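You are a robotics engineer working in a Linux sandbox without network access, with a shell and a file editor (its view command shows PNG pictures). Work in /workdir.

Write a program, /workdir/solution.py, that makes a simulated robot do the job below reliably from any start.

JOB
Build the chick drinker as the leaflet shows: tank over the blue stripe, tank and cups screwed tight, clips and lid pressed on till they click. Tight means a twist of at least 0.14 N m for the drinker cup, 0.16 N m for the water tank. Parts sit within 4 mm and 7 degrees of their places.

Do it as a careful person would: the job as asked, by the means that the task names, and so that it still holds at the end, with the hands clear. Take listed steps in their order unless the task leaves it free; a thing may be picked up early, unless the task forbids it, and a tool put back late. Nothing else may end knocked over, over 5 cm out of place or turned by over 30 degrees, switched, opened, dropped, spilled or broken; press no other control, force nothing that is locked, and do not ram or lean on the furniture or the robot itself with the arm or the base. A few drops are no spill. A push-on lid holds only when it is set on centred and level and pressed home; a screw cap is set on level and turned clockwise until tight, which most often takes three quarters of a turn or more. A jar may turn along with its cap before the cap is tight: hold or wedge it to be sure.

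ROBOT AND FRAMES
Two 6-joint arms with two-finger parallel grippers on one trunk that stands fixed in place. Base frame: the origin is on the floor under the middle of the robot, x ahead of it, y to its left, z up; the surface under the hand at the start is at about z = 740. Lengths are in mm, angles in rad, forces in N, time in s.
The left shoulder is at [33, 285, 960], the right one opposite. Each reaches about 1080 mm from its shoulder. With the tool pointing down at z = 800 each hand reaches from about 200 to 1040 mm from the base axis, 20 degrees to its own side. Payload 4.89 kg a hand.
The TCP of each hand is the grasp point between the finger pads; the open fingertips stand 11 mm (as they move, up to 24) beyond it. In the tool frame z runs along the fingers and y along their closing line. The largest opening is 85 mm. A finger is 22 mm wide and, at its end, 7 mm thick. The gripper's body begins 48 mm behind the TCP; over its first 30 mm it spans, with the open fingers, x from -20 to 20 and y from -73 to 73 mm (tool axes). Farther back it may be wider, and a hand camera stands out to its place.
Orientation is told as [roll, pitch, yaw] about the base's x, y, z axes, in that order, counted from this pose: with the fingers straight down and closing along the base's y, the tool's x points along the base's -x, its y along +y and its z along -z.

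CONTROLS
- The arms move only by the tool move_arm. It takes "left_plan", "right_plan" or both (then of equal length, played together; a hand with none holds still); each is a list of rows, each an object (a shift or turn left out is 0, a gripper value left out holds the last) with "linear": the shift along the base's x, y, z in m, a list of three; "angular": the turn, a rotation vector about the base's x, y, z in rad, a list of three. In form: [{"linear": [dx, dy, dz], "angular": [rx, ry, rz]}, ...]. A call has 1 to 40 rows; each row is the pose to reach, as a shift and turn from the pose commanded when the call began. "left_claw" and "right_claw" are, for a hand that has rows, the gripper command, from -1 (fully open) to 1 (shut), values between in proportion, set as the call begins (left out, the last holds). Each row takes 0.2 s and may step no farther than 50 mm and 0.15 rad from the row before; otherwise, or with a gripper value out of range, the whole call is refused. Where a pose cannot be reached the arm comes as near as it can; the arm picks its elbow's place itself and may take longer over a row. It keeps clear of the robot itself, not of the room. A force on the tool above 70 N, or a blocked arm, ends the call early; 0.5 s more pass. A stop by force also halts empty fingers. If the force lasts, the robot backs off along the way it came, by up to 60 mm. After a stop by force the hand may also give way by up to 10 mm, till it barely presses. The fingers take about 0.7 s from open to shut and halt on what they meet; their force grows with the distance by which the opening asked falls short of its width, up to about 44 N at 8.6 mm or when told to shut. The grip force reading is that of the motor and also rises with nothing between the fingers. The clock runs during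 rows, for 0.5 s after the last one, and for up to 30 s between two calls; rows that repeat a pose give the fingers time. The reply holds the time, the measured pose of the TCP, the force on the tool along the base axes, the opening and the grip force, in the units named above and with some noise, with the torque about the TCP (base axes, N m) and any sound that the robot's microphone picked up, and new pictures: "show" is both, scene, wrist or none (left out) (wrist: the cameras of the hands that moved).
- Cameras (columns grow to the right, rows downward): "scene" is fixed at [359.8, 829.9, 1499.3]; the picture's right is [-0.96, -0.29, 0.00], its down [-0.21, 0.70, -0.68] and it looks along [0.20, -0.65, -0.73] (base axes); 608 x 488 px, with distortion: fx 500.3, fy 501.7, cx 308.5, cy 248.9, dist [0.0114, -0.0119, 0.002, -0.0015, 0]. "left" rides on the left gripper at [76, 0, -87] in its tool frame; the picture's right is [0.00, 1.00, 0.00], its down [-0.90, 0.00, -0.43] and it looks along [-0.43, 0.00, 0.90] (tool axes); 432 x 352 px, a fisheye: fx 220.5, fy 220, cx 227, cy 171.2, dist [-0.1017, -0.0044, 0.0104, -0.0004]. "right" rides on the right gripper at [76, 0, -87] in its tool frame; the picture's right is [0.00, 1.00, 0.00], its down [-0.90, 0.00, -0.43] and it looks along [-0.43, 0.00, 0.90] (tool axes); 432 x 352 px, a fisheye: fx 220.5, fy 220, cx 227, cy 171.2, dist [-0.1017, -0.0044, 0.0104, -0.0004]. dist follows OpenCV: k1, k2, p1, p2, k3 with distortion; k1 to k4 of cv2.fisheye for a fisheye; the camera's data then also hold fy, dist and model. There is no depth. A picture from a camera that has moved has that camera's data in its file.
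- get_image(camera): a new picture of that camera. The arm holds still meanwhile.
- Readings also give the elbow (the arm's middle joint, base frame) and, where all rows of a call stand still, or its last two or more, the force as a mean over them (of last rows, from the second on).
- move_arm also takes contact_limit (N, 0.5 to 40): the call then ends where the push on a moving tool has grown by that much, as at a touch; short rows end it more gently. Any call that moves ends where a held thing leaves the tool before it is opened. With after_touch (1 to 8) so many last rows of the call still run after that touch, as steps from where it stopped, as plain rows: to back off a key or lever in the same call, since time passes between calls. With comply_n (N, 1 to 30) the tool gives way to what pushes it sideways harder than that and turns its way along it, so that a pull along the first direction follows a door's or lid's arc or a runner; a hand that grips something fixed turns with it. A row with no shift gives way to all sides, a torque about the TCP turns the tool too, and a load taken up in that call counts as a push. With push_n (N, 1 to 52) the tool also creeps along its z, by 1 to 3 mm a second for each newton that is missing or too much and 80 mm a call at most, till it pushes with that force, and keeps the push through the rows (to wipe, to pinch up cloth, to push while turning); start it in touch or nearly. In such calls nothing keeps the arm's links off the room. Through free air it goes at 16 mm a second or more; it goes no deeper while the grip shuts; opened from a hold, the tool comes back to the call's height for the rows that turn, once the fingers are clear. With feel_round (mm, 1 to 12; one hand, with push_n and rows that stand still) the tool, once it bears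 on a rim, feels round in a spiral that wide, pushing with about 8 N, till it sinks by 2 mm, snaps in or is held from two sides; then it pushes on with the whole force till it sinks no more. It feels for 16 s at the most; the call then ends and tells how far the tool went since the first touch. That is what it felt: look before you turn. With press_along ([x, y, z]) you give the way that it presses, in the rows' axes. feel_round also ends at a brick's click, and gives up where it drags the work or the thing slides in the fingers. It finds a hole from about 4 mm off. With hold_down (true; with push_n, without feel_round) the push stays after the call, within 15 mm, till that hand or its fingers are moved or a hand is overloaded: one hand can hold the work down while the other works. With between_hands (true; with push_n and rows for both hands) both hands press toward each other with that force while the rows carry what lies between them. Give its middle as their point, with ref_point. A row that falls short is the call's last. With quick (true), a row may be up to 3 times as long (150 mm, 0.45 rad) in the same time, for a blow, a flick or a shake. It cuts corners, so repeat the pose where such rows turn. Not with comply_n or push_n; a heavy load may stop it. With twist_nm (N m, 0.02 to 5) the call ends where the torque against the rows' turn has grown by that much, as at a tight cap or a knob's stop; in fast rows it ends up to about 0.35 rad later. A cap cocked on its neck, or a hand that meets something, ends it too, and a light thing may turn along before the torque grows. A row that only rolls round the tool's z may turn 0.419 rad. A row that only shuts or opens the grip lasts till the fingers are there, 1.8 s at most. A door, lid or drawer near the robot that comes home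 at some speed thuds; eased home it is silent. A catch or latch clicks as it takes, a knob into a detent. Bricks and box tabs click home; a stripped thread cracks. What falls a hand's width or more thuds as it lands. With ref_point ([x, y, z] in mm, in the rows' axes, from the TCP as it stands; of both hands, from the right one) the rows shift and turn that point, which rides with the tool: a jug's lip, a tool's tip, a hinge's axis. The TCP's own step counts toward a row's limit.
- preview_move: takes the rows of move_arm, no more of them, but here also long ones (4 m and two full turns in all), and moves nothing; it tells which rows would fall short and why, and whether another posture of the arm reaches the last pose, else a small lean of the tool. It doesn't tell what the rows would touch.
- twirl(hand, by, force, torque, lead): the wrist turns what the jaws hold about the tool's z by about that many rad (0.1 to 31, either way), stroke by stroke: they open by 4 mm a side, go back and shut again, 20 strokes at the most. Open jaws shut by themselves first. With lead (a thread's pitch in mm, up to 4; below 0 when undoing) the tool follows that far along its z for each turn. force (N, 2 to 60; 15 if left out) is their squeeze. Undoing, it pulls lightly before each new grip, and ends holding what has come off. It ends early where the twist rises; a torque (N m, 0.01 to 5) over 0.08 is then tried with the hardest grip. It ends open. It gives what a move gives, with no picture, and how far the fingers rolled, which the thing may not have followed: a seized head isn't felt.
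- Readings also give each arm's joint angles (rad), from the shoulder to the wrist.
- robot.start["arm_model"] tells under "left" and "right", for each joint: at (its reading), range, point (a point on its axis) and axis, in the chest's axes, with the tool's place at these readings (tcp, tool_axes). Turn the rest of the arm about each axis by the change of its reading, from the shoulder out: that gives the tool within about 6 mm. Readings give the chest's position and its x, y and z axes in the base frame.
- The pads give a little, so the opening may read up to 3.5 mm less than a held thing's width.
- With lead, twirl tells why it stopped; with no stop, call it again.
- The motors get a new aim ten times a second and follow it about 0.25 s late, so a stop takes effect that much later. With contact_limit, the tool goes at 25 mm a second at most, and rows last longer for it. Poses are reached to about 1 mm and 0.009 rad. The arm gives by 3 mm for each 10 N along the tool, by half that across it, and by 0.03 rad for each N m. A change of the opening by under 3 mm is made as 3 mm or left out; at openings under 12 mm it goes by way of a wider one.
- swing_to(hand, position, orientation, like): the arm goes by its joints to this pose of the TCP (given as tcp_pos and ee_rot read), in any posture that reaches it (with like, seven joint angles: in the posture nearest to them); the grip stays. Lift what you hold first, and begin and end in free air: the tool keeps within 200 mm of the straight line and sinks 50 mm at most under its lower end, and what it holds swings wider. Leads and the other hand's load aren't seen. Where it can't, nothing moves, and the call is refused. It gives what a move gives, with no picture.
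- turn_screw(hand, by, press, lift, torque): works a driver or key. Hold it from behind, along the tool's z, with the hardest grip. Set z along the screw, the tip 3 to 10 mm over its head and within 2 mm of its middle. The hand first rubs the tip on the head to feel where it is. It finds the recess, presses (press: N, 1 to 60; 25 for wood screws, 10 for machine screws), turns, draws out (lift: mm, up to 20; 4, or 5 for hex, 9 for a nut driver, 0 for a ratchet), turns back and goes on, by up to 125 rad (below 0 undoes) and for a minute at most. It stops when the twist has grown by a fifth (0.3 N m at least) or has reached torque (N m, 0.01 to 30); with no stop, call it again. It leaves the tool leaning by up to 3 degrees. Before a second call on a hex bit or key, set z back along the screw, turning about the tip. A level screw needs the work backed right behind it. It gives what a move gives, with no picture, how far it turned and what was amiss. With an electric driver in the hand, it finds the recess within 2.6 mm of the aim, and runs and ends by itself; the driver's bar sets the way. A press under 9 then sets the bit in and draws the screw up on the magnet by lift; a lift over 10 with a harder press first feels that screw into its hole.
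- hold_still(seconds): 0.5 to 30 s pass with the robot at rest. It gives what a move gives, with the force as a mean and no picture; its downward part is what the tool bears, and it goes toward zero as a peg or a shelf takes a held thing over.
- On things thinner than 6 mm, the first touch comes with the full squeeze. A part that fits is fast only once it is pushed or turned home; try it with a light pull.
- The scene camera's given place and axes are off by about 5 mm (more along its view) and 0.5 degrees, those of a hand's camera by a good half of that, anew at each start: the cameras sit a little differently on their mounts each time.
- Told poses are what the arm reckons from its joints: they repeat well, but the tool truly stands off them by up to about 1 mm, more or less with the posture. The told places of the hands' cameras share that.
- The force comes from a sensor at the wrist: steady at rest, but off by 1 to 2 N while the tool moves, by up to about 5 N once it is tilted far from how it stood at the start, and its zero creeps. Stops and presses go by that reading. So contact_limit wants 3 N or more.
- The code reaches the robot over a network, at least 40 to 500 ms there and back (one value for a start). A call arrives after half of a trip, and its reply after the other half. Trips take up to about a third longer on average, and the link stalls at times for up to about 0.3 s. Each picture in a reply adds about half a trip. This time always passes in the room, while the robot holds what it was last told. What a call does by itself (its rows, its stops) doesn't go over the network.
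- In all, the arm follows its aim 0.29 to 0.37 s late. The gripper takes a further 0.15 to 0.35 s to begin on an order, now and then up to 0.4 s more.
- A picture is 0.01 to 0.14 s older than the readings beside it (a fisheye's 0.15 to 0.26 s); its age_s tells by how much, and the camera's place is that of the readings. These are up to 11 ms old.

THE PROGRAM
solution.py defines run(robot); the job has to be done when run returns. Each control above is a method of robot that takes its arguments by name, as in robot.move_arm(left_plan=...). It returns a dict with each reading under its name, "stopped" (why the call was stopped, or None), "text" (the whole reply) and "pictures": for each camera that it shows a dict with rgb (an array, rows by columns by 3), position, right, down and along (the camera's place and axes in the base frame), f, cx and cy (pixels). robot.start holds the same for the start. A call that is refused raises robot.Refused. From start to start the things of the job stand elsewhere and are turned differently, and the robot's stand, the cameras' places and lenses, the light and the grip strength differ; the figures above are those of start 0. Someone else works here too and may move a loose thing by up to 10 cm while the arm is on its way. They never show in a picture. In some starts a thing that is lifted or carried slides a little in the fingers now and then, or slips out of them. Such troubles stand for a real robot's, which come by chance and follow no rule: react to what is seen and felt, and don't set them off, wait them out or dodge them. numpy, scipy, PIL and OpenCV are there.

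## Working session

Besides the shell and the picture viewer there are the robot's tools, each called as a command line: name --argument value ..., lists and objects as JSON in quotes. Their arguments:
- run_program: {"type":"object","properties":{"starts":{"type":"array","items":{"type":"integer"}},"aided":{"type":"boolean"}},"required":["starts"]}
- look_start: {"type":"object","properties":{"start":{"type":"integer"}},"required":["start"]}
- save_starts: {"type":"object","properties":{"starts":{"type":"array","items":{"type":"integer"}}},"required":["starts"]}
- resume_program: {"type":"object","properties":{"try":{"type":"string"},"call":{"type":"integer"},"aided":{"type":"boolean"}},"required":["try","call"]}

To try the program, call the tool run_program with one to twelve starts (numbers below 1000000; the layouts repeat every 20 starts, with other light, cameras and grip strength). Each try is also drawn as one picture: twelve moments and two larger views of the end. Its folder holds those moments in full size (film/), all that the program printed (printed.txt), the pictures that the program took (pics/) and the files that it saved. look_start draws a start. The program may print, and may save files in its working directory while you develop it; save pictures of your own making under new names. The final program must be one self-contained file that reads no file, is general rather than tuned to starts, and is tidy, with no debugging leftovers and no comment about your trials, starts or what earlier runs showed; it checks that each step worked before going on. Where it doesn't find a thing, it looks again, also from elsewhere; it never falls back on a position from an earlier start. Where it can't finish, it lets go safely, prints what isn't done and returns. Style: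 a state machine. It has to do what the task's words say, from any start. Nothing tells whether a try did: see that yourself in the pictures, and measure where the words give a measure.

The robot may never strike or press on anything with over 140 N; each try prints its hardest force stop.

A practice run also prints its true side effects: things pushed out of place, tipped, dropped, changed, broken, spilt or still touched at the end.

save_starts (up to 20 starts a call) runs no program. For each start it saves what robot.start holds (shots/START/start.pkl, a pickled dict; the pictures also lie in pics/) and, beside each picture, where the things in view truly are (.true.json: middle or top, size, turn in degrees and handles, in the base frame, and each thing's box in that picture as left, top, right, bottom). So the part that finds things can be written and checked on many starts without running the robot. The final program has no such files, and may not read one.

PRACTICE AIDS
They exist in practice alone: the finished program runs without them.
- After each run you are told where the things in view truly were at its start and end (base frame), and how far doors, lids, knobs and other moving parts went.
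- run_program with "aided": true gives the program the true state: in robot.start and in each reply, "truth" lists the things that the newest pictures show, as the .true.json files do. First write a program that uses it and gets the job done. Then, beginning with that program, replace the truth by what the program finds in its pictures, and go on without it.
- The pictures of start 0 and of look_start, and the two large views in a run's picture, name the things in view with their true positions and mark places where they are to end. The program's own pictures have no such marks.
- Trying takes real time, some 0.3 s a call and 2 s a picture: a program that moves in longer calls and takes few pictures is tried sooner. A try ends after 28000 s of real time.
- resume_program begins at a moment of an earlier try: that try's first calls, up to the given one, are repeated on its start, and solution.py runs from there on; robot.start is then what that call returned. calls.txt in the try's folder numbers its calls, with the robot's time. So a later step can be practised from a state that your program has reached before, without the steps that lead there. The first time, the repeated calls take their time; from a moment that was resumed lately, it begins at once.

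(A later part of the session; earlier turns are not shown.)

```bash
cd /workdir && cat src/c_arm.py
```

```text
# ------------------------------------------------------------------------------------ the arms

class Trouble(Exception):
    """A step did not go as it should."""


class Arm:
    """One arm with its gripper and camera. Every move is reckoned from the measured pose."""
    OPEN = 85.3
    REACH = 811  # from the shoulder to the first wrist joint, a little short of stretched out
    CAMERA = np.array([76.35, 0, -86.7])  # its place in the tool frame

    def __init__(self, robot, side, sounds):
        self.robot, self.side, self.sounds = robot, side, sounds
        self.sign = 1 if side == 'left' else -1
        self.shoulder = np.add(robot.start['chest position'], (60, 420 * self.sign, 0))
        self.camera = Camera()
        self.load, self.load_width = None, 0.0
        self.bias = np.zeros(3)  # how the camera's told place differs from the tool's, hereabouts
        self.read(robot.start)

    def read(self, reply):
        axes = Rotation.from_euler('xyz', reply[f'{self.side}_ee_rot']).as_matrix() @ TOOL_DOWN
        self.pose = Frame(reply[f'{self.side}_tcp_pos'] + self.bias, axes)
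        self.width = reply[f'{self.side}_gripper_width']
        self.force = np.array(reply[f'{self.side}_wrist_force'])

    def call(self, control, **arguments):
        try:
            reply = getattr(self.robot, control)(**arguments)
        except self.robot.Refused as refusal:
            raise Trouble(f'{control} was refused: {refusal}') from refusal
        self.read(reply)
        for heard in re.findall(r'^heard: (.*)$', reply['text'], re.MULTILINE):
            self.sounds += re.findall(r'snap|click|pop|thud|crack', heard)
        extra = [l[:160] for l in reply['text'].split('\n') if not l.startswith(('left_', 'right_', 'chest', 'clock', 'left joints', 'right joints', 'stopped in row', 'stops so far', 'truth'))]  #DBG
        Arm.calls = getattr(Arm, 'calls', 0) + 1  #DBG
        log('    #%d %.0fs %s' % (Arm.calls, reply['clock'], self.side[0]), self.pose, 'w%.1f' % self.width, 'F', self.force, 'T', np.array(reply[self.side + '_wrist_torque']), {k: v for k, v in arguments.items() if 'plan' not in k and 'claw' not in k and k != 'hand'} or '', (reply["stopped"] or "")[:130], *extra)  #DBG
        return reply

    def heading(self, tool):
        """The direction in which the arm points when the tool has this pose."""
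        x, y, _ = tool.outer(-242.2 * UP) - self.shoulder
        return np.arctan2(y, x) + self.sign * np.arcsin(min(1.0, 134 / np.hypot(x, y)))

    def roll(self, tool):
        """The last joint's angle, near enough."""
        return wrapped(tool.yaw - self.heading(tool))

    def limb(self, tool):
        """How much reach is to spare at this pose, and balls that cover wrist and forearm."""
        ahead, aside, _ = Frame.upright(0, 0, 0, self.heading(tool)).axes.T
        axis = np.cross(tool.axes[:, 2], aside)
        wrist = tool.outer(-242.2 * UP) - 100 * axis / norm(axis)
        end = wrist + 127 * self.sign * aside
        out, up = (end - self.shoulder) @ ahead, (end - self.shoulder) @ UP
        length = np.hypot(out, up)
        cosine = (length ** 2 + 425 ** 2 - 392 ** 2) / (2 * 425 * length)
        rise = np.arctan2(up, out) + np.arccos(np.clip(cosine, -1, 1))
        elbow = self.shoulder + 425 * (np.cos(rise) * ahead + np.sin(rise) * UP)
        balls = np.c_[[wrist, (wrist + end) / 2, *np.linspace(end, elbow, 7)], [62, 48, 62] + [52] * 6]
        return min(self.REACH - length, out - 150, 200 * (2.95 - abs(self.roll(tool)))), balls

    def sweep(self, start, goal, step):
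        """Poses from start to goal, that keep the last joint within its range."""
        ends = []
        for tool in (start, goal):
            yaw = self.heading(tool) + self.roll(tool)
            lean = turn_of(tool_pose(0, 0, 0, yaw).axes.T @ tool.axes)
            ends.append(np.array([*tool.origin, yaw, *lean]))
        change = ends[1] - ends[0]
        count = int(max(norm(change[:3]) / step, norm(change[3:]) / 0.135)) + 1
        return [tool_pose(*state[:4]) * Frame(axes=turned(state[4:]))
                for state in np.linspace(*ends, count + 1)[1:]]

    def play(self, start, poses, width=None, **options):
        rows = [{'linear': list((pose.origin - start.origin) / 1000),
                 'angular': list(turn_of(pose.axes @ start.axes.T))} for pose in poses]
        if width is not None:
            options[f'{self.side}_claw'] = float(np.clip(1 - 2 * width / self.OPEN, -1, 1))
        return self.call('move_arm', **{f'{self.side}_plan': rows}, **options)

    def move(self, goal, step=45, rest=0, width=None):
        """Goes to the goal through free air."""
        start, poses = self.pose, self.sweep(self.pose, goal, step)
        parts = -(-len(poses) // 21)
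        for part in np.array_split(np.array(poses), parts):
            resting = [goal] * rest * (part[-1] is poses[-1])
            reply = self.play(start, [*part, *resting], width)
            start = part[-1]
            self.check_load()
            if reply['stopped']:
                raise Trouble(f'the {self.side} arm was stopped: {reply["stopped"]}')
        if norm(self.pose.origin - goal.origin) > 20:
            raise Trouble(f'the {self.side} arm fell short')

    def settle(self, goal, width=None):
        """Goes to the goal and takes out what error is left."""
        self.move(goal, 25, 1, width)
        if norm(self.pose.origin - goal.origin) > 0.3:
            self.move(goal, 25, 1)

    def feel(self, shift, limit, step=2.5):
        """Shifts the tool slowly till it meets this force; tells whether it did."""
        count = min(38, int(norm(shift) / step) + 1)
        poses = [self.pose.shifted(shift * share) for share in np.linspace(0, 1, count + 1)[1:]]
        touched = self.play(self.pose, poses, contact_limit=limit)['stopped']
        self.check_load()
        return bool(touched)

    def feel_round(self, way):
        """Pushes the load along the way and rubs it round; tells whether it found a hold."""
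        reply = self.play(self.pose, [self.pose] * 2, push_n=8, feel_round=3, press_along=way.tolist())
        self.check_load()
        return bool(re.search('sank|snapped|two sides', reply['stopped'] or ''))

    def nudge(self, shift):
        """Shifts the tool's aim a little, whatever it presses on."""
        self.play(self.pose, [self.pose.shifted(shift)] * 2)

    def set_jaws(self, width):
        self.play(self.pose, [self.pose], width)

    @property
    def dropped(self):
        return bool(self.load) and self.width < self.load_width - 6

    def check_load(self):
        if self.dropped:
            raise Trouble(f'the {self.load.kind.name} has left the fingers')

    def look(self):
        """Takes a picture, and brings the tool's pose into agreement with the camera's."""
        reply = self.robot.get_image(camera=self.side)
        picture = reply['pictures'][self.side]
        change = picture['position'] - self.pose.outer(self.CAMERA)
        self.bias, self.pose = self.bias + change, self.pose.shifted(change)
        view = View(self.camera, picture, self.pose, self.width)
        Arm.calls = getattr(Arm, 'calls', 0) + 1; Arm.truth = reply.get('truth') or []  #DBG
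        log('    #%d picture' % Arm.calls, self.bias)  #DBG
        return view


# ------------------------------------------------------------------------------------ planning

@dataclass(eq=False)
class Seat:
    """Where a part belongs on its host, and how it is brought home.

    It slides home over the last depth mm, and first comes to rest proud mm short of its place.
    """
    part: str
    host: object  # the stand, or the seat of the part that bears this one
    offset: Frame
    depth: float
    proud: float = 0.0
    snap: float = 0.0  # the greatest force with which it may be pressed till it clicks
    pitch: float = 0.0  # that of its thread
    way: tuple = (0, 0, -1)
    thing: Thing = None
    tries: int = 0

    @property
    def bearer(self):
        return self.host.thing if isinstance(self.host, Seat) else self.host

    @property
    def pose(self):
        return self.host.pose * self.offset if not self.bearer else self.bearer.pose * self.offset


def leaflet_steps(stand):
    """The seats in the order of the leaflet."""
    at = Frame.upright
    pipe = Seat('pipe', stand, at(0, 0, 56), 22)
    clips = [Seat('clip', stand, at(x, 0, 64), 15, 1.1, snap=38) for x in SADDLES]
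    plugs = [Seat('plug', pipe, at(x, 0, -1, yaw), 16, way=(-1, 0, 0))
             for x, yaw in ((162, 0), (-162, HALF))]
    cups = [Seat('cup', pipe, at(x, 0, 22), 7, 4.4, pitch=1.5) for x in BRASS_STUDS[::-1]]
    floats = [Seat('float', cup, at(0, 0, 16), 22) for cup in cups]
    tank = Seat('tank', pipe, at(BLUE_STUD, 0, 22), 9, 5, pitch=1.5)
    strainer = Seat('strainer', tank, at(0, 0, 116), 24)
    lid = Seat('lid', strainer, at(0, 0, 33), 8, 1, snap=26)
    return [pipe, *clips, *plugs, *cups, *floats, tank, strainer, lid]


@dataclass
class Pick:
    """A way to take a thing: by which arm and grip, at which pose of the tool."""
    score: float
    arm: Arm
    thing: Thing
    grip: Grip
    tool: Frame
    hold: Frame  # the thing's pose in the tool frame
    lookout: Frame
    spot: Frame = None  # where to set it down, if it cannot go straight to its seat


@dataclass
class Landing:
    """A way to put a held thing down: its turn at the place, and where to look from before."""
    score: float
    turn: Frame
    lookout: Frame


def best_of(options):
    return max(options, key=lambda option: option.score, default=None)


class Planner:
    """Chooses grasps, places and routes that are within reach and clear of the things."""
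    SPREAD = 14  # how much wider than a part the jaws stand when they take or leave it
    RISE = 68  # how far over a part the hand looks at it
    LEANS = (0.0, 0.12, 0.25, 0.38, 0.5, 0.62, 0.74)

    def __init__(self, world, arms):
        self.world, self.arms = world, arms

    def clearance(self, arm, tools, width, skip=(), load=None, extra=()):
        """The least gap between arm and things over these poses; -inf if one is out of reach."""
        limbs = [arm.limb(tool) for tool in tools]
        if min(spare for spare, _ in limbs) < 0:
            return -np.inf
        hand = np.vstack([finger_balls(round(width)), BODY_BALLS])
        if load:
            kind, hold = load
            hand = np.vstack([hand, np.c_[hold.outer(kind.hull), np.zeros(len(kind.hull))]])
        balls = np.vstack([np.c_[tool.outer(hand[:, :3]), hand[:, 3]] for tool in tools]
                          + [balls for _, balls in limbs])
        gaps = [(balls[:, 2] - balls[:, 3])[balls[:, 3] > 8].min() - TABLE]
        gaps += [(thing.distance(balls[:, :3]) - balls[:, 3]).min()
                 for thing in (*self.world.things, *extra)
                 if thing not in skip and not isinstance(thing.host, Arm)]
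        return min(gaps)

    @staticmethod
    def effort(arm, tool):
        """What counts against a pose: a long turn to it, and an arm or wrist near its limit."""
        return (3 * abs(arm.roll(tool) - arm.roll(arm.pose)) + 8 * max(0, abs(arm.roll(tool)) - 2)
                + 0.15 * max(0, 40 - arm.limb(tool)[0]))

    @staticmethod
    def holds(kind, grip, lean):
        """The poses that a part can have in the tool frame, by this grip and size of lean."""
        pads = np.array([grip.along, 0, grip.tips + 7 * np.cos(lean) + 11 * np.sin(lean)])
        for turn, pitch in itertools.product((0, HALF) if kind.period else (0,), {lean, -lean}):
            axes = turned(UP * (grip.turn + turn)) @ turned([0, pitch, 0]) @ TOOL_DOWN
            yield Frame(pads - axes[:, 2] * (fingertip(grip.width) - 7), axes).inverse()

    def picks(self, arm, thing, grip, hold, least):
        """The ways to take the thing with this hold that leave at least this gap."""
        for turn in (0,) if thing.kind.period else thing.kind.turns:
            tool = thing.pose * Frame.upright(0, 0, 0, turn) * hold.inverse()
            path = [tool * Frame(-UP * back) for back in (0, 20, 45, self.RISE)]
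            gap = self.clearance(arm, path, grip.width + self.SPREAD, [thing])
            if gap > least:
                score = min(gap, 22) - self.effort(arm, tool) - 30 * tool.tilt
                yield Pick(score, arm, thing, grip, tool, hold, path[-1])

    def landing(self, arm, thing, hold, width, seat):
        """The best way to bring a part, so held, to its seat; None if there is none."""
        kind, options = thing.kind, []
        for angle in kind.turns:
            turn = Frame.upright(0, 0, 0, angle)
            place = seat.pose * turn
            tool = place * hold.inverse()
            entry = tool.shifted(-place.axes @ seat.way * (seat.depth + 5))
            gap = self.clearance(arm, [tool, entry], width + self.SPREAD, [thing, seat.bearer])
            for rise, ahead in itertools.product((62, 42), (40, 20, 0)) if gap > 2 else ():
                above = entry.shifted(UP * (tool.origin[2] + rise - entry.origin[2]))
                lookout = above.shifted(-ahead * tool.axes[:, 0] * (1, 1, 0))
                if self.clearance(arm, [above, lookout], width, [thing], (kind, hold)) > 8:
                    across = abs(tool.axes[:, 1] @ seat.pose.axes[:, 0]) * (not kind.period)
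                    score = min(gap, 22) - self.effort(arm, tool) + (rise + ahead) / 5 + 6 * across
                    options.append(Landing(score, turn, lookout))
                    break
        return best_of(options)

    def deliveries(self, thing, seat):
        """Triples of arm, hold and landing by which the part can be brought to its seat.

        A threaded part must be held upright; others lean far only where nothing else reaches.
        """
        grip, found = thing.kind.grips[0], []
        for lean in self.LEANS[:1] if seat.pitch else self.LEANS[:5]:
            if not found or lean < 0.2:
                found += [(arm, hold, landing)
                          for arm in self.arms for hold in self.holds(thing.kind, grip, lean)
                          if (landing := self.landing(arm, thing, hold, grip.width, seat))]
        return found

    def direct(self, thing, deliveries, least=4):
        """The best pick from which the same arm can bring the thing to its seat."""
        options = []
        for arm, hold, landing in sorted(deliveries, key=lambda delivery: delivery[1].tilt):
            if options and hold.tilt > options[0].hold.tilt + 0.01:
                break
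            for pick in self.picks(arm, thing, thing.kind.grips[0], hold, least):
                pick.score += landing.score / 2
                options.append(pick)
        return best_of(options)

    def relay(self, thing, deliveries):
        """The best pick of any sort, with a spot from which the thing can go on to its seat."""
        options = []
        for lean in self.LEANS if deliveries else ():
            options += [pick for arm in self.arms for grip in thing.kind.grips
                        for hold in self.holds(thing.kind, grip, lean)
                        for pick in self.picks(arm, thing, grip, hold, 1)]
            if options and best_of(options).score > 10 - 30 * lean:
                break
        for arm in self.arms if options else ():
            options = [pick for pick in options if pick.arm is not arm
                       or pick is best_of([pick for pick in options if pick.arm is arm])]
        for pick in sorted(options, key=lambda pick: -pick.score):
            pick.spot = self.spot(pick.arm, thing, pick.hold, pick.grip.width, deliveries)
            if pick.spot:
                return pick
        return None

    def spot(self, arm, thing, hold, width, deliveries):
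        """A free place on the table for the held thing, from which it can go on to its seat."""
        kind, state = thing.kind, (thing.host, thing.offset)
        grid = itertools.product(range(380, 900, 30), range(-360, 620, 30), [TABLE])
        places = np.array(list(grid))
        others = [other for other in self.world.things if other is not thing]
        gaps = np.min([other.distance(places + 10 * UP) for other in others], 0)
        places = places[gaps > 40 + min(kind.radius, 30) + 0.45 * kind.bounds.high[2]]
        upright = [delivery for delivery in deliveries if delivery[1].tilt < 0.01] or deliveries
        takers = {arm} if not upright else {taker for taker, _, _ in upright}
        reach = [np.min([norm((places - each.shoulder)[:, :2], axis=1) for each in arms], 0)
                 for arms in ([arm], takers)]
        cost = norm(places - thing.pose.origin, axis=1) + 4 * np.maximum(np.max(reach, 0) - 780, 0)
        for place in places[np.argsort(cost)[:150]]:
            if not self.world.is_bare(place, kind.radius + 30):
                continue
            poses = [Frame.upright(*place, yaw) for yaw in np.arange(0, FULL, FULL / 12)]
            for pose in sorted(poses, key=lambda pose: self.effort(arm, pose * hold.inverse())):
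                path = [(pose * hold.inverse()).shifted(UP * rise) for rise in (0, 30, self.RISE)]
                if self.clearance(arm, path, width + self.SPREAD, [thing], (kind, hold)) < 20:
                    continue
                thing.host, thing.offset = None, pose
                onward = not upright or self.direct(thing, upright, 15)
                thing.host, thing.offset = state
                if onward:
                    return pose
                if not kind.period:
                    break
        return None

    def route(self, arm, goal, width):
        """Poses by which the arm gets to the goal: up, across and down, as low as is clear."""
        load = arm.load and (arm.load.kind, arm.load.offset)
        ends = [self.clearance(arm, [tool], width, load=load) for tool in (arm.pose, goal)]
        least = min([30] + [gap - 3 for gap in ends if np.isfinite(gap)])
        # The tank is the one loose thing that is tall enough to be moved into the way.
        leeway = Kind('leeway', 0, ROUND, (Drum(115, (0, 130)),), ())
        extra = [Thing(leeway, tank.pose) for tank in self.world.all('tank') if not tank.host]
        routes = []
        for height in np.arange(max(arm.pose.origin[2], goal.origin[2]), 1260, 30):
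            corners = [self.raised(arm, tool, height) for tool in (arm.pose, goal)]
            cruise = arm.sweep(*corners, 30)
            climbs = [*arm.sweep(arm.pose, corners[0], 30), *arm.sweep(corners[1], goal, 30)[:-1]]
            gap = min(self.clearance(arm, climbs, width, load=load),
                      self.clearance(arm, cruise, width, load=load, extra=extra))
            routes.append((min(gap, least), corners))
            if gap >= least:
                break
        gap, corners = max(routes, key=first)
        if gap < min(least, 5):
            raise Trouble(f'the {arm.side} arm has no clear way')
        return [corner for corner, end in zip(corners, (arm.pose, goal))
                if norm(corner.origin - end.origin) > 3] + [goal]

    @staticmethod
    def raised(arm, tool, height):
        """The tool at this height, drawn in as far as its reach needs."""
        tool = tool.shifted(UP * (height - tool.origin[2]))
        inward = (arm.shoulder - tool.origin) * (1, 1, 0)
        for _ in range(40):
            if arm.limb(tool)[0] >= 1 or norm(inward) < 600:
                break
            tool = tool.shifted(8 * inward / norm(inward))
        return tool
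```

```bash
cd /workdir && cat src/d_job.py; cat build.sh; cat tmp/log.sh; ls; ls tmp; ls runs | tail -30
```

```text
# --------------------------------------------------------------------------- the state machine

class State(enum.Enum):
    SURVEY = enum.auto()  # look over the table and find the things
    CALIBRATE = enum.auto()  # learn how the hand cameras sit
    PLAN = enum.auto()  # choose the next seat, part, arm and grasp
    SEARCH = enum.auto()  # look again, from elsewhere, for what is missing
    APPROACH = enum.auto()  # measure the part from close by
    GRASP = enum.auto()
    SET_DOWN = enum.auto()  # put the part on the table, to be taken anew
    ALIGN = enum.auto()  # carry the part over its seat and measure both
    INSERT = enum.auto()
    PRESS = enum.auto()  # till it clicks
    SCREW = enum.auto()  # till it is tight
    RELEASE = enum.auto()  # let go, and see that the part sits in its place
    RECOVER = enum.auto()  # get clear after a trouble
    FINISH = enum.auto()  # draw the hands back and report
    DONE = enum.auto()


class Job:
    """The state machine: each state is the method of its name, which returns the next state."""
    TIGHT = 0.28  # N m
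    MOST_TRIES = 8  # for one seat
    MOST_SEARCHES = 4  # in a row
    MOST_TROUBLES = 25

    def __init__(self, robot):
        self.sounds = []
        self.arms = [Arm(robot, side, self.sounds) for side in ('right', 'left')]
        self.world = World()
        self.planner = Planner(self.world, self.arms)
        self.seats = []
        self.seat = self.pick = self.landing = None
        self.views = []
        self.measured = None  # the part that was measured from where the arm now stands
        self.searches = self.troubles = self.approaches = self.insertions = 0
        self.calibrated = False

    def run(self):
        state = State.SURVEY
        while state is not State.DONE:
            try:
                log(state.name, self.seat and self.seat.part)  #DBG
                state = getattr(self, state.name.lower())()
            except Trouble as trouble:
                log('TROUBLE', trouble)  #DBG
                print(f'{state.name.lower()}: {trouble}')
                self.troubles += 1
                state = State.RECOVER if self.troubles < self.MOST_TROUBLES else State.FINISH

    # Moves that several states share.

    def parking(self, arm):
        return tool_pose(440, 580 * arm.sign, TABLE + 320, 0)

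    def travel(self, arm, goal, width=None):
        """Takes an arm to the goal by a clear route, after parking the other one."""
        for other in self.arms:
            if other is not arm and norm(other.pose.origin - self.parking(other).origin) > 30:
                self.follow_route(other, self.parking(other))
        self.arm = arm
        self.follow_route(arm, goal, width)

    def follow_route(self, arm, goal, width=None):
        self.measured = None
        for pose in self.planner.route(arm, goal, max(arm.width, width or 0)):
            arm.move(pose, rest=2 * (pose is goal), width=width)

    def look_from(self, arm, goal, width=None):
        self.travel(arm, goal, width)
        return arm.look()

    def let_go(self, arm, host):
        """Leaves the load on the host (None: the table) and draws the hand up off it."""
        thing, arm.load = arm.load, None
        thing.attach(host)
        if arm.width < arm.load_width + Planner.SPREAD:
            arm.set_jaws(arm.load_width + Planner.SPREAD)
        arm.move(arm.pose * Frame(-UP * Planner.RISE), 25, 2)

    def overview(self, variant):
        """Views of the whole table; each variant takes them from somewhat different poses."""
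        views = []
        shift, turn = 45 * np.sin(2.4 * variant), 0.6 * np.sin(1.7 * variant)
        for arm in self.arms:
            for x, y, yaw, lean in ((520, 420, 0, 0), (730, 400, 0, 0.3), (760, 330, 1.9, 0),
                                    (730, 100, -0.3, 0.3), (520, 70, 0, 0)):
                pose = tool_pose(x - abs(shift), 70 + arm.sign * (y + shift), TABLE + 325,
                                 arm.sign * yaw + turn) * Frame(axes=turned([0, -lean, 0]))
                pose = self.planner.raised(arm, pose, TABLE + 325)
                views.append(self.look_from(arm, pose, Arm.OPEN))
        return views

    # The states.

    def survey(self):
        for arm in self.arms:
            arm.move(self.planner.raised(arm, arm.pose, TABLE + 325))
        self.views = self.overview(0)
        top = TopView(self.views, World.AREA)
        landmarks = [Thing(KINDS[name], pose) for name in ('cup', 'float', 'strainer', 'lid')
                     for pose in itertools.islice(top.find(KINDS[name]), KINDS[name].count)]
        adjust(self.views, landmarks, landmarks, SLIDING, [arm.camera for arm in self.arms], (6, 4, 3, 2))
        self.world.discover(self.views)
        log('  found', self.world.things, 'missing', [k.name for k in self.world.missing()])  #DBG
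        return State.PLAN

    def calibrate(self):
        """Looks at one part from three sides with each hand, and fits the cameras to all views."""
        world, close = self.world, []
        for arm in self.arms[::-1]:
            parts = [thing for thing in world.things if thing.kind.name in ('cup', 'float', 'lid', 'stand')]
            for part in sorted(parts, key=lambda part: norm(part.middle - (600, 200 * arm.sign, TABLE))):
                x, y, _ = part.middle
                heading = arm.heading(tool_pose(x, y, TABLE, 0))
                poses = [tool_pose(x, y, TABLE + part.kind.bounds.high[2] + 65, heading + roll)
                         * Frame((-ahead, 0, 0)) for roll, ahead in ((2.1, 0), (0, 20), (-2.1, 0))]
                if self.planner.clearance(arm, poses, Arm.OPEN) > 25:
                    close += [self.look_from(arm, pose, Arm.OPEN) for pose in poses]
                    break
        for view in close:
            world.review(view)
        parts = [thing for thing in world.things if thing.kind.name != 'leaflet']
        adjust(self.views + close, parts, world.things, SLIDING, [arm.camera for arm in self.arms],
               (4, 3, 2, 1.5, 1.5))
        log('  cameras', [(a.camera.error.origin, 100 * turn_of(a.camera.error.axes)) for a in self.arms])  #DBG
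        pickle.dump([(v.camera is self.arms[0].camera, v.lens, v.tool.origin, v.tool.axes, v.width) for v in self.views + close], open('views.pkl', 'wb'))  #DBG
        self.calibrated = True
        return State.PLAN

    def plan(self):
        world = self.world
        missing = [kind.name for kind in world.missing()]
        if missing and self.searches < self.MOST_SEARCHES:
            return State.SEARCH
        if 'stand' in missing:
            return State.FINISH
        if not self.calibrated:
            return State.CALIBRATE
        self.seats = self.seats or leaflet_steps(world.all('stand')[0])
        self.seat = next((seat for seat in self.seats if not seat.thing), None)
        if not self.seat or self.seat.tries >= self.MOST_TRIES:
            return State.FINISH
        self.pick = self.early_fetch() or self.choose_pick(self.seat) or self.clear_way()
        if not self.pick:
            print(f'plan: found no way to take a {self.seat.part} to its place')
            return State.FINISH
        pick = self.pick
        log('  pick', pick.arm.side, pick.thing, pick.grip, pick.tool, 'score %.1f' % pick.score, 'spot', pick.spot)  #DBG
        if self.measured is pick.thing and self.arm is pick.arm:
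            way = pick.arm.pose.inverse() * pick.lookout
            if norm(way.origin) < 12 and norm(turn_of(way.axes)) < 0.3:
                return State.GRASP
        return State.APPROACH

    def choose_pick(self, seat):
        """A pick for this seat: straight there if possible, else by way of the table."""
        planner, parts = self.planner, self.world.loose(seat.part)
        if self.measured in parts and self.approaches > 1:
            parts = [self.measured]
        parts.sort(key=lambda part: (part is not self.measured, norm(part.middle - seat.pose.origin)))
        deliveries = planner.deliveries(parts[0], seat) if parts else []
        picks = (way(part, deliveries) for way in (planner.direct, planner.relay) for part in parts)
        return next(filter(None, picks), None)

    def relay_later_part(self, part):
        seat = next(seat for seat in self.seats if not seat.thing and seat.part == part.kind.name)
        return self.planner.relay(part, self.planner.deliveries(part, seat))

    def clear_way(self):
        """A pick that takes away a later part which bars the present step."""
        things = self.world.things
        places = np.array([self.seat.pose.origin, *(part.middle for part in self.world.loose(self.seat.part))])
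        for part in sorted(self.world.loose(), key=lambda part: part.distance(places).min()):
            if part.kind.name != self.seat.part and part.distance(places).min() < 170:
                things.remove(part)
                barred = self.choose_pick(self.seat)
                things.append(part)
                if barred and (pick := self.relay_later_part(part)):
                    return pick
        return None

    def early_fetch(self):
        """Before the tank goes on, a pick that brings up a later part which it would bar."""
        if self.seat.part != 'tank':
            return None
        things, pick = self.world.things, None
        for seat in self.seats[self.seats.index(self.seat) + 1:]:
            for part in self.world.loose(seat.part):
                deliveries = self.planner.deliveries(part, seat)
                things.append(Thing(KINDS['tank'], self.seat.pose))
                if not pick and not self.planner.direct(part, deliveries):
                    pick = self.planner.relay(part, deliveries)
                things.pop()
        return pick

    def search(self):
        world, place = self.world, self.world.last_seen
        if place is not None and not self.searches:
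            arm = min(self.arms, key=lambda arm: norm(arm.shoulder - place))
            pose = tool_pose(*place, np.arctan2(*(place - arm.shoulder)[1::-1]))
            views = [self.look_from(arm, self.planner.raised(
                arm, pose * Frame.upright(0, 0, 0, turn), TABLE + 300), Arm.OPEN) for turn in (0, 1.6)]
            window = window_round(place, 300)
        else:
            views, window = self.overview(self.searches + 1), World.AREA
        for view in views:
            world.review(view)
        world.discover(views, window)
        pickle.dump([(v.camera is self.arms[0].camera, v.lens, v.tool.origin, v.tool.axes, v.width) for v in views], open('search%03d.pkl' % Arm.calls, 'wb'))  #DBG
        log('  truths', [(g['name'].split()[-1], g['centre'], g['yaw'], g['tilt']) for g in Arm.truth if g['tilt'] > 5])  #DBG
        self.searches = self.searches + 1 if world.missing() else 0
        log('  missing', [k.name for k in world.missing()])  #DBG
        return State.PLAN

    def approach(self):
        pick = self.pick
        self.approaches += 1
        if self.approaches % 5 == 0:
            self.seat.tries += 1
        view = self.look_from(pick.arm, pick.lookout, pick.grip.width + Planner.SPREAD)
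        if self.world.locate([view], pick.thing):
            self.measured = pick.thing
            self.world.review(view)
        else:
            self.world.forget(pick.thing)
        snapshot(self, view, 'pick', pick.thing)  #DBG
        return State.PLAN

    def grasp(self):
        pick, arm = self.pick, self.arm
        self.approaches = self.insertions = 0
        self.seat.tries += 1
        self.measured = None
        arm.settle(pick.tool * Frame(-UP * 42), pick.grip.width + Planner.SPREAD)
        arm.feel(pick.tool.origin - arm.pose.origin, 8, 5)
        if norm(pick.tool.origin - arm.pose.origin) > 4:
            raise Trouble(f'the fingers met something on the way to the {pick.thing.kind.name}')
        arm.set_jaws(0)
        if abs(arm.width - pick.grip.width) > 4:
            arm.set_jaws(pick.grip.width + Planner.SPREAD)
            raise Trouble(f'the jaws did not shut on the {pick.thing.kind.name}')
        seen = arm.pose.inner(pick.thing.pose.origin)
        pick.thing.host, pick.thing.offset = arm, Frame(seen * (1, 0, 1) + pick.hold.origin * (0, 1, 0), pick.hold.axes)
        arm.load, arm.load_width = pick.thing, arm.width
        arm.move(pick.lookout, 20)
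        return State.SET_DOWN if pick.spot else State.ALIGN

    def set_down(self):
        arm, thing = self.arm, self.arm.load
        spot, self.pick.spot = self.pick.spot, None
        spot = spot or self.planner.spot(arm, thing, thing.offset, arm.width, [])
        if not spot:
            return State.FINISH
        view = self.look_from(arm, (spot * thing.offset.inverse()).shifted(UP * 60))
        self.measure_load(view)
        self.world.review(view)
        snapshot(self, view, 'down', thing)  #DBG
        tool = spot * thing.offset.inverse()
        arm.move(tool.shifted(UP * 14), 20)
        arm.feel(tool.origin - UP * 12 - arm.pose.origin, 4)
        if abs(thing.pose.origin[2] - TABLE) > 9:
            raise Trouble(f'the {thing.kind.name} did not come to rest on the table')
        self.let_go(arm, None)
        thing.pose = Frame.upright(*thing.pose.origin[:2], TABLE, thing.pose.yaw)
        return State.PLAN

    def measure_load(self, view):
        """Follows a held part that has slid in the fingers."""
        thing = self.arm.load
        before = thing.offset
        agreement = measure([view], thing, self.world.things, HELD)
        change = before.inverse() * thing.offset
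        log('  held %.2f' % agreement, change.origin, turn_of(change.axes), len(Outline(view, thing, self.world.things)))  #DBG
        if agreement < 0.4 or norm(change.origin) < 1.5:
            thing.offset = before

    def align(self):
        arm, seat, world = self.arm, self.seat, self.world
        thing, stand = arm.load, world.all('stand')[0]
        self.landing = self.planner.landing(arm, thing, thing.offset, arm.width, seat)
        if not self.landing or self.insertions >= 3:
            return State.SET_DOWN
        view = self.look_from(arm, self.landing.lookout)
        self.measure_load(view)
        before = seat.pose
        agreement = measure([view], stand, world.things, SLIDING * (1, 1, 1, 1, 1, 0.2))
        log('  stand %.2f' % agreement, stand.pose, seat.pose.origin - before.origin)  #DBG
        if agreement < 0.45 and not world.locate([view], stand):
            snapshot(self, view, 'seat', stand)  #DBG
            raise Trouble('the stand is not where it was')
        if norm(seat.pose.origin - before.origin) > 15:
            return State.ALIGN
        if seat.bearer is not stand:
            adjust([view], [seat.bearer], world.things, SEATED * 0.3, reaches=(1.5, 1.5))
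        log('  seat', seat.pose, seat.pose.origin - before.origin)  #DBG
        snapshot(self, view, 'seat', stand)  #DBG
        return State.INSERT

    def insert(self):
        arm, seat, thing = self.arm, self.seat, self.arm.load
        self.insertions += 1
        place = seat.pose * self.landing.turn
        tool, way = place * thing.offset.inverse(), place.axes @ seat.way
        entry = tool.shifted(-way * (seat.depth + 5))
        arm.move(entry.shifted(UP * (arm.pose.origin[2] - entry.origin[2])), 25)
        arm.settle(entry)

        def short():
            return (tool.origin - arm.pose.origin) @ way - seat.proud

        arm.feel(way * (short() + 1.5), 4, 2)
        log('  short %.1f' % short(), 'aside', tool.inner(arm.pose.origin))  #DBG
        found = short() < 1.2
        if not found and arm.feel_round(way):
            found = short() < 3 + seat.depth / 5
            log('  short %.1f' % short(), 'aside', tool.inner(arm.pose.origin))  #DBG
            arm.move(Frame(thing.pose.origin, place.axes) * thing.offset.inverse())
        if found:
            return State.PRESS if seat.snap else State.SCREW if seat.pitch else State.RELEASE
        arm.move(entry, 10)
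        arm.move(entry.shifted(UP * (self.landing.lookout.origin[2] - entry.origin[2])), 25)
        return State.ALIGN

    def press(self):
        arm, heard = self.arm, len(self.sounds)
        for _ in range(14):
            arm.nudge(-UP * 1.5)
            if {'snap', 'click'} & set(self.sounds[heard:]):
                return State.RELEASE
            if arm.force[2] > self.seat.snap:
                break
        arm.move(arm.pose.shifted(UP * 60), 10)
        return State.ALIGN

    def screw(self):
        arm, seat, rolled = self.arm, self.seat, 0.0
        for _ in range(3):
            reply = arm.call('twirl', hand=arm.side, by=22, force=20, torque=self.TIGHT, lead=seat.pitch)
            rolled += float(re.search(r'fingers rolled: (-?[\d.]+)', reply['text'])[1])
            if reply['stopped']:
                break
        log('  rolled', rolled)  #DBG
        if 'torque' in (reply['stopped'] or '') and rolled > 12:
            return State.RELEASE
        raise Trouble(f'the {seat.part} did not screw tight')

    def release(self):
        arm, seat, thing = self.arm, self.seat, self.arm.load
        self.let_go(arm, seat.bearer)
        thing.pose = seat.pose * self.landing.turn
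        view = arm.look()
        before = thing.pose
        agreement = measure([view], thing, self.world.things, SEATED)
        log('  seated %.2f' % agreement, 'colour %.2f' % presence([view], thing, self.world.things), before.inner(thing.pose.origin))  #DBG
        snapshot(self, view, 'done', thing)  #DBG
        thing.pose = before
        seat.thing = thing
        self.searches = 0
        return State.PLAN

    def recover(self):
        arm, self.measured = self.arm, None
        if arm.dropped:
            log('  dropped', arm.load)  #DBG
            self.world.forget(arm.load)
            arm.load = None
        height = min(arm.pose.origin[2] + Planner.RISE, TABLE + 400)
        arm.move(self.planner.raised(arm, arm.pose, height), 20)
        return State.SET_DOWN if arm.load else State.PLAN

    def finish(self):
        for arm in self.arms:
            if not arm.load:
                self.follow_route(arm, self.parking(arm))
        left = [seat.part for seat in self.seats if not seat.thing]
        print(f'Not done: {", ".join(left) or "everything"}.' if left or not self.seats else 'The drinker is built.')
        return State.DONE


def run(robot):
    Job(robot).run()


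def snapshot(job, view, tag, thing):  #DBG
    things = [(t.kind.name, t.pose.origin, t.pose.axes, job.world.things.index(t.host) if t.host in job.world.things else -1 - isinstance(t.host, Arm)) for t in job.world.things]  #DBG
    pickle.dump(dict(pic=view.lens, tool=(view.tool.origin, view.tool.axes), width=view.width, error=(view.camera.error.origin, view.camera.error.axes), tints=view.camera.tints, things=things, truth=Arm.truth, index=job.world.things.index(thing) if thing in job.world.things else None), open('s%03d_%s_%s.pkl' % (Arm.calls, tag, job.pick.thing.kind.name), 'wb'))  #DBG
    for t in {thing, job.pick.thing}:  #DBG
        g = [g for g in Arm.truth if g['name'].split()[-1] == t.kind.name]  #DBG
        if g:  #DBG
            g = min(g, key=lambda g: norm(t.middle - g['centre']))  #DBG
            log('  truth', t, 'off', t.pose.outer((t.kind.bounds.low + t.kind.bounds.high) / 2) - g['centre'], 'yaw', g['yaw'], 'tilt', g['tilt'])  #DBG
#!/bin/bash
# build.sh dev|final : joins src/*.py into solution.py; final drops the #DBG lines
cd /workdir
cat src/[a-e]_*.py > tmp/dev.py
if [ "$1" = final ]; then grep -v '#DBG' tmp/dev.py > solution.py; elif [ "$1" = dev ]; then cp tmp/dev.py solution.py; fi
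#!/bin/bash
# log.sh RUN_GLOB [all]
f=$(ls -d /workdir/runs/$1 | tail -1)/log.txt
sed -E 's/stopped in row ([0-9]+) \((left|right) hand\): /r\1 /; s/the force on the tool changed by as much as was asked/TOUCH/; s/; the commanded pose.*(heard|$)/ \1/; s/np.float64//g' $f | grep -v "^      rate" | if [ "$2" = all ]; then cat; else grep -v -E "^    #[0-9]+ (picture|[0-9]+s)" ; fi
build.sh
pics
runs
shots
solution.py
src
start0
tmp
c.png
c1.png
c2.png
c3.png
cam.py
col.py
collect.py
crop.py
dev.py
fitc.py
fitp.py
g1.py
g2.py
g3.py
geo.py
l0.png
l1.png
l2.png
lay.py
leaf.py
lib0.py
lib1.py
log.sh
log.txt
m0.png
m12.png
m18.png
m6.png
o1
o2
ov.py
par1.pkl
snap.py
survey.py
t1.py
t2.py
t3.py
t4.py
t5.py
t_col.py
t_det.py
t_det2.py
t_grip.py
t_lay.py
t_p2.py
t_plan.py
004_start0
005_start0
006_start0
007_start0
008_start0
009_start0
010_start0
011_start0
012_start21
012_start22
012_start23
012_start25
012_start26
012_start30
013_start21
013_start23
013_start25
013_start30
014_start12
014_start15
014_start18
014_start2
014_start4
014_start7
015_start0
016_start0
017_start0
017_start1
017_start2
017_start3
```

```bash
cd /workdir; cat tmp/snap.py tmp/ov.py tmp/t5.py; ls runs/017_start2 runs/017_start2/film
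```

```text
import sys, pickle, os
os.chdir('/workdir/tmp'); sys.path.insert(0,'/workdir/tmp')
from dev import *
def load(path):
    d = pickle.load(open(path,'rb'))
    cam = Camera(); cam.error = Frame(*d['error']); cam.tints = list(d['tints'])
    view = View(cam, d['pic'], Frame(*d['tool']), d['width'])
    things = [Thing(KINDS[n], Frame(o,a)) for n,o,a,h in d['things']]
    held = None
    for t,(n,o,a,h) in zip(things,d['things']):
        if h>=0: t.attach(things[h])
        if h==-2: held = t
    return view, things, held, d
def draw(view, roots, things, scale=3, crop=None, pts=None):
    img = cv2.resize(view.lens['rgb'], None, fx=scale, fy=scale, interpolation=cv2.INTER_CUBIC)
    for r in roots:
        o = Outline(view, r, things)
        if len(o):
            for p,h in zip(o.pixels, o.hits()):
                cv2.circle(img, tuple(np.round(((p+0.5)*scale-0.5)*16).astype(int)), 20, (0,255,0) if h else (255,0,0), -1, cv2.LINE_AA, 4)
    if pts is not None:
        for p in view.project(pts)[0]:
            cv2.circle(img, tuple(np.round(((p+0.5)*scale-0.5)*16).astype(int)), 20, (255,0,255), -1, cv2.LINE_AA, 4)
    if crop: img = img[crop[1]*scale:crop[3]*scale, crop[0]*scale:crop[2]*scale]
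    return img
def save(name, img): cv2.imwrite('/workdir/tmp/'+name, img[...,::-1])
from snap import *
import glob
def tile(p, size=75, scale=4):
    view, things, held, d = load(p)
    name = p.split('_')[-1][:-4]
    t = held if held else things[d['index']]
    c = view.project(t.middle)[0].astype(int)
    x0=int(np.clip(c[0]-size//2,0,432-size)); y0=int(np.clip(c[1]-size//2,0,352-size))
    view.lens['rgb']=(255*(view.lens['rgb']/255)**0.65).astype(np.uint8)
    im = draw(view,[t],things,scale,(x0,y0,x0+size,y0+size)).copy()
    cv2.putText(im,p.split('/')[-1][:-4],(3,14),0,0.5,(255,255,0),1)
    return im
if __name__=='__main__':
    size=int(sys.argv[1]); scale=int(sys.argv[2]); cols=int(sys.argv[3])
    ims=[tile(p,size,scale) for a in sys.argv[4:] for p in sorted(glob.glob('/workdir/runs/'+a))]
    while len(ims)%cols: ims.append(0*ims[0])
    save('c.png',np.vstack([np.hstack(ims[i:i+cols]) for i in range(0,len(ims),cols)]))
import pickle,glob,sys
for p in sorted(glob.glob(f'/workdir/runs/{sys.argv[1]}/s*.pkl')):
    d=pickle.load(open(p,'rb'))
    if isinstance(d,dict): print(p.split('/')[-1][:-4],[(g['name'].split()[-1],g['centre'],g['yaw'],g['tilt']) for g in d['truth'] if g['name'].split()[-1] in sys.argv[2:]])
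runs/017_start2:
calls.txt
film
film.png
log.txt
pics
printed.txt
s056_pick_pipe.pkl
s064_seat_pipe.pkl
s073_done_pipe.pkl
s077_pick_clip.pkl
s086_seat_clip.pkl
s098_done_clip.pkl
s101_pick_clip.pkl
s110_seat_clip.pkl
s125_done_clip.pkl
s129_pick_plug.pkl
s138_seat_plug.pkl
s145_done_plug.pkl
s149_pick_plug.pkl
s157_seat_plug.pkl
s164_done_plug.pkl
s168_pick_cup.pkl
s176_seat_cup.pkl
s184_done_cup.pkl
s187_pick_cup.pkl
s196_seat_cup.pkl
s204_done_cup.pkl
s209_pick_cup.pkl
s218_seat_cup.pkl
s225_done_cup.pkl
s228_pick_float.pkl
s235_seat_float.pkl
s242_done_float.pkl
s245_pick_float.pkl
s253_seat_float.pkl
s260_done_float.pkl
s263_pick_float.pkl
s270_seat_float.pkl
s277_done_float.pkl
s280_pick_strainer.pkl
s288_down_strainer.pkl
s297_pick_tank.pkl
s306_seat_tank.pkl
s315_done_tank.pkl
s318_pick_strainer.pkl
s326_seat_strainer.pkl
s333_done_strainer.pkl
s336_pick_lid.pkl
s344_seat_lid.pkl
s355_done_lid.pkl
solution.py
views.pkl

runs/017_start2/film:
00_0s.png
01_26s.png
02_70s.png
03_97s.png
04_124s.png
05_158s.png
06_208s.png
07_263s.png
08_397s.png
09_543s.png
10_729s.png
11_917s.png
```

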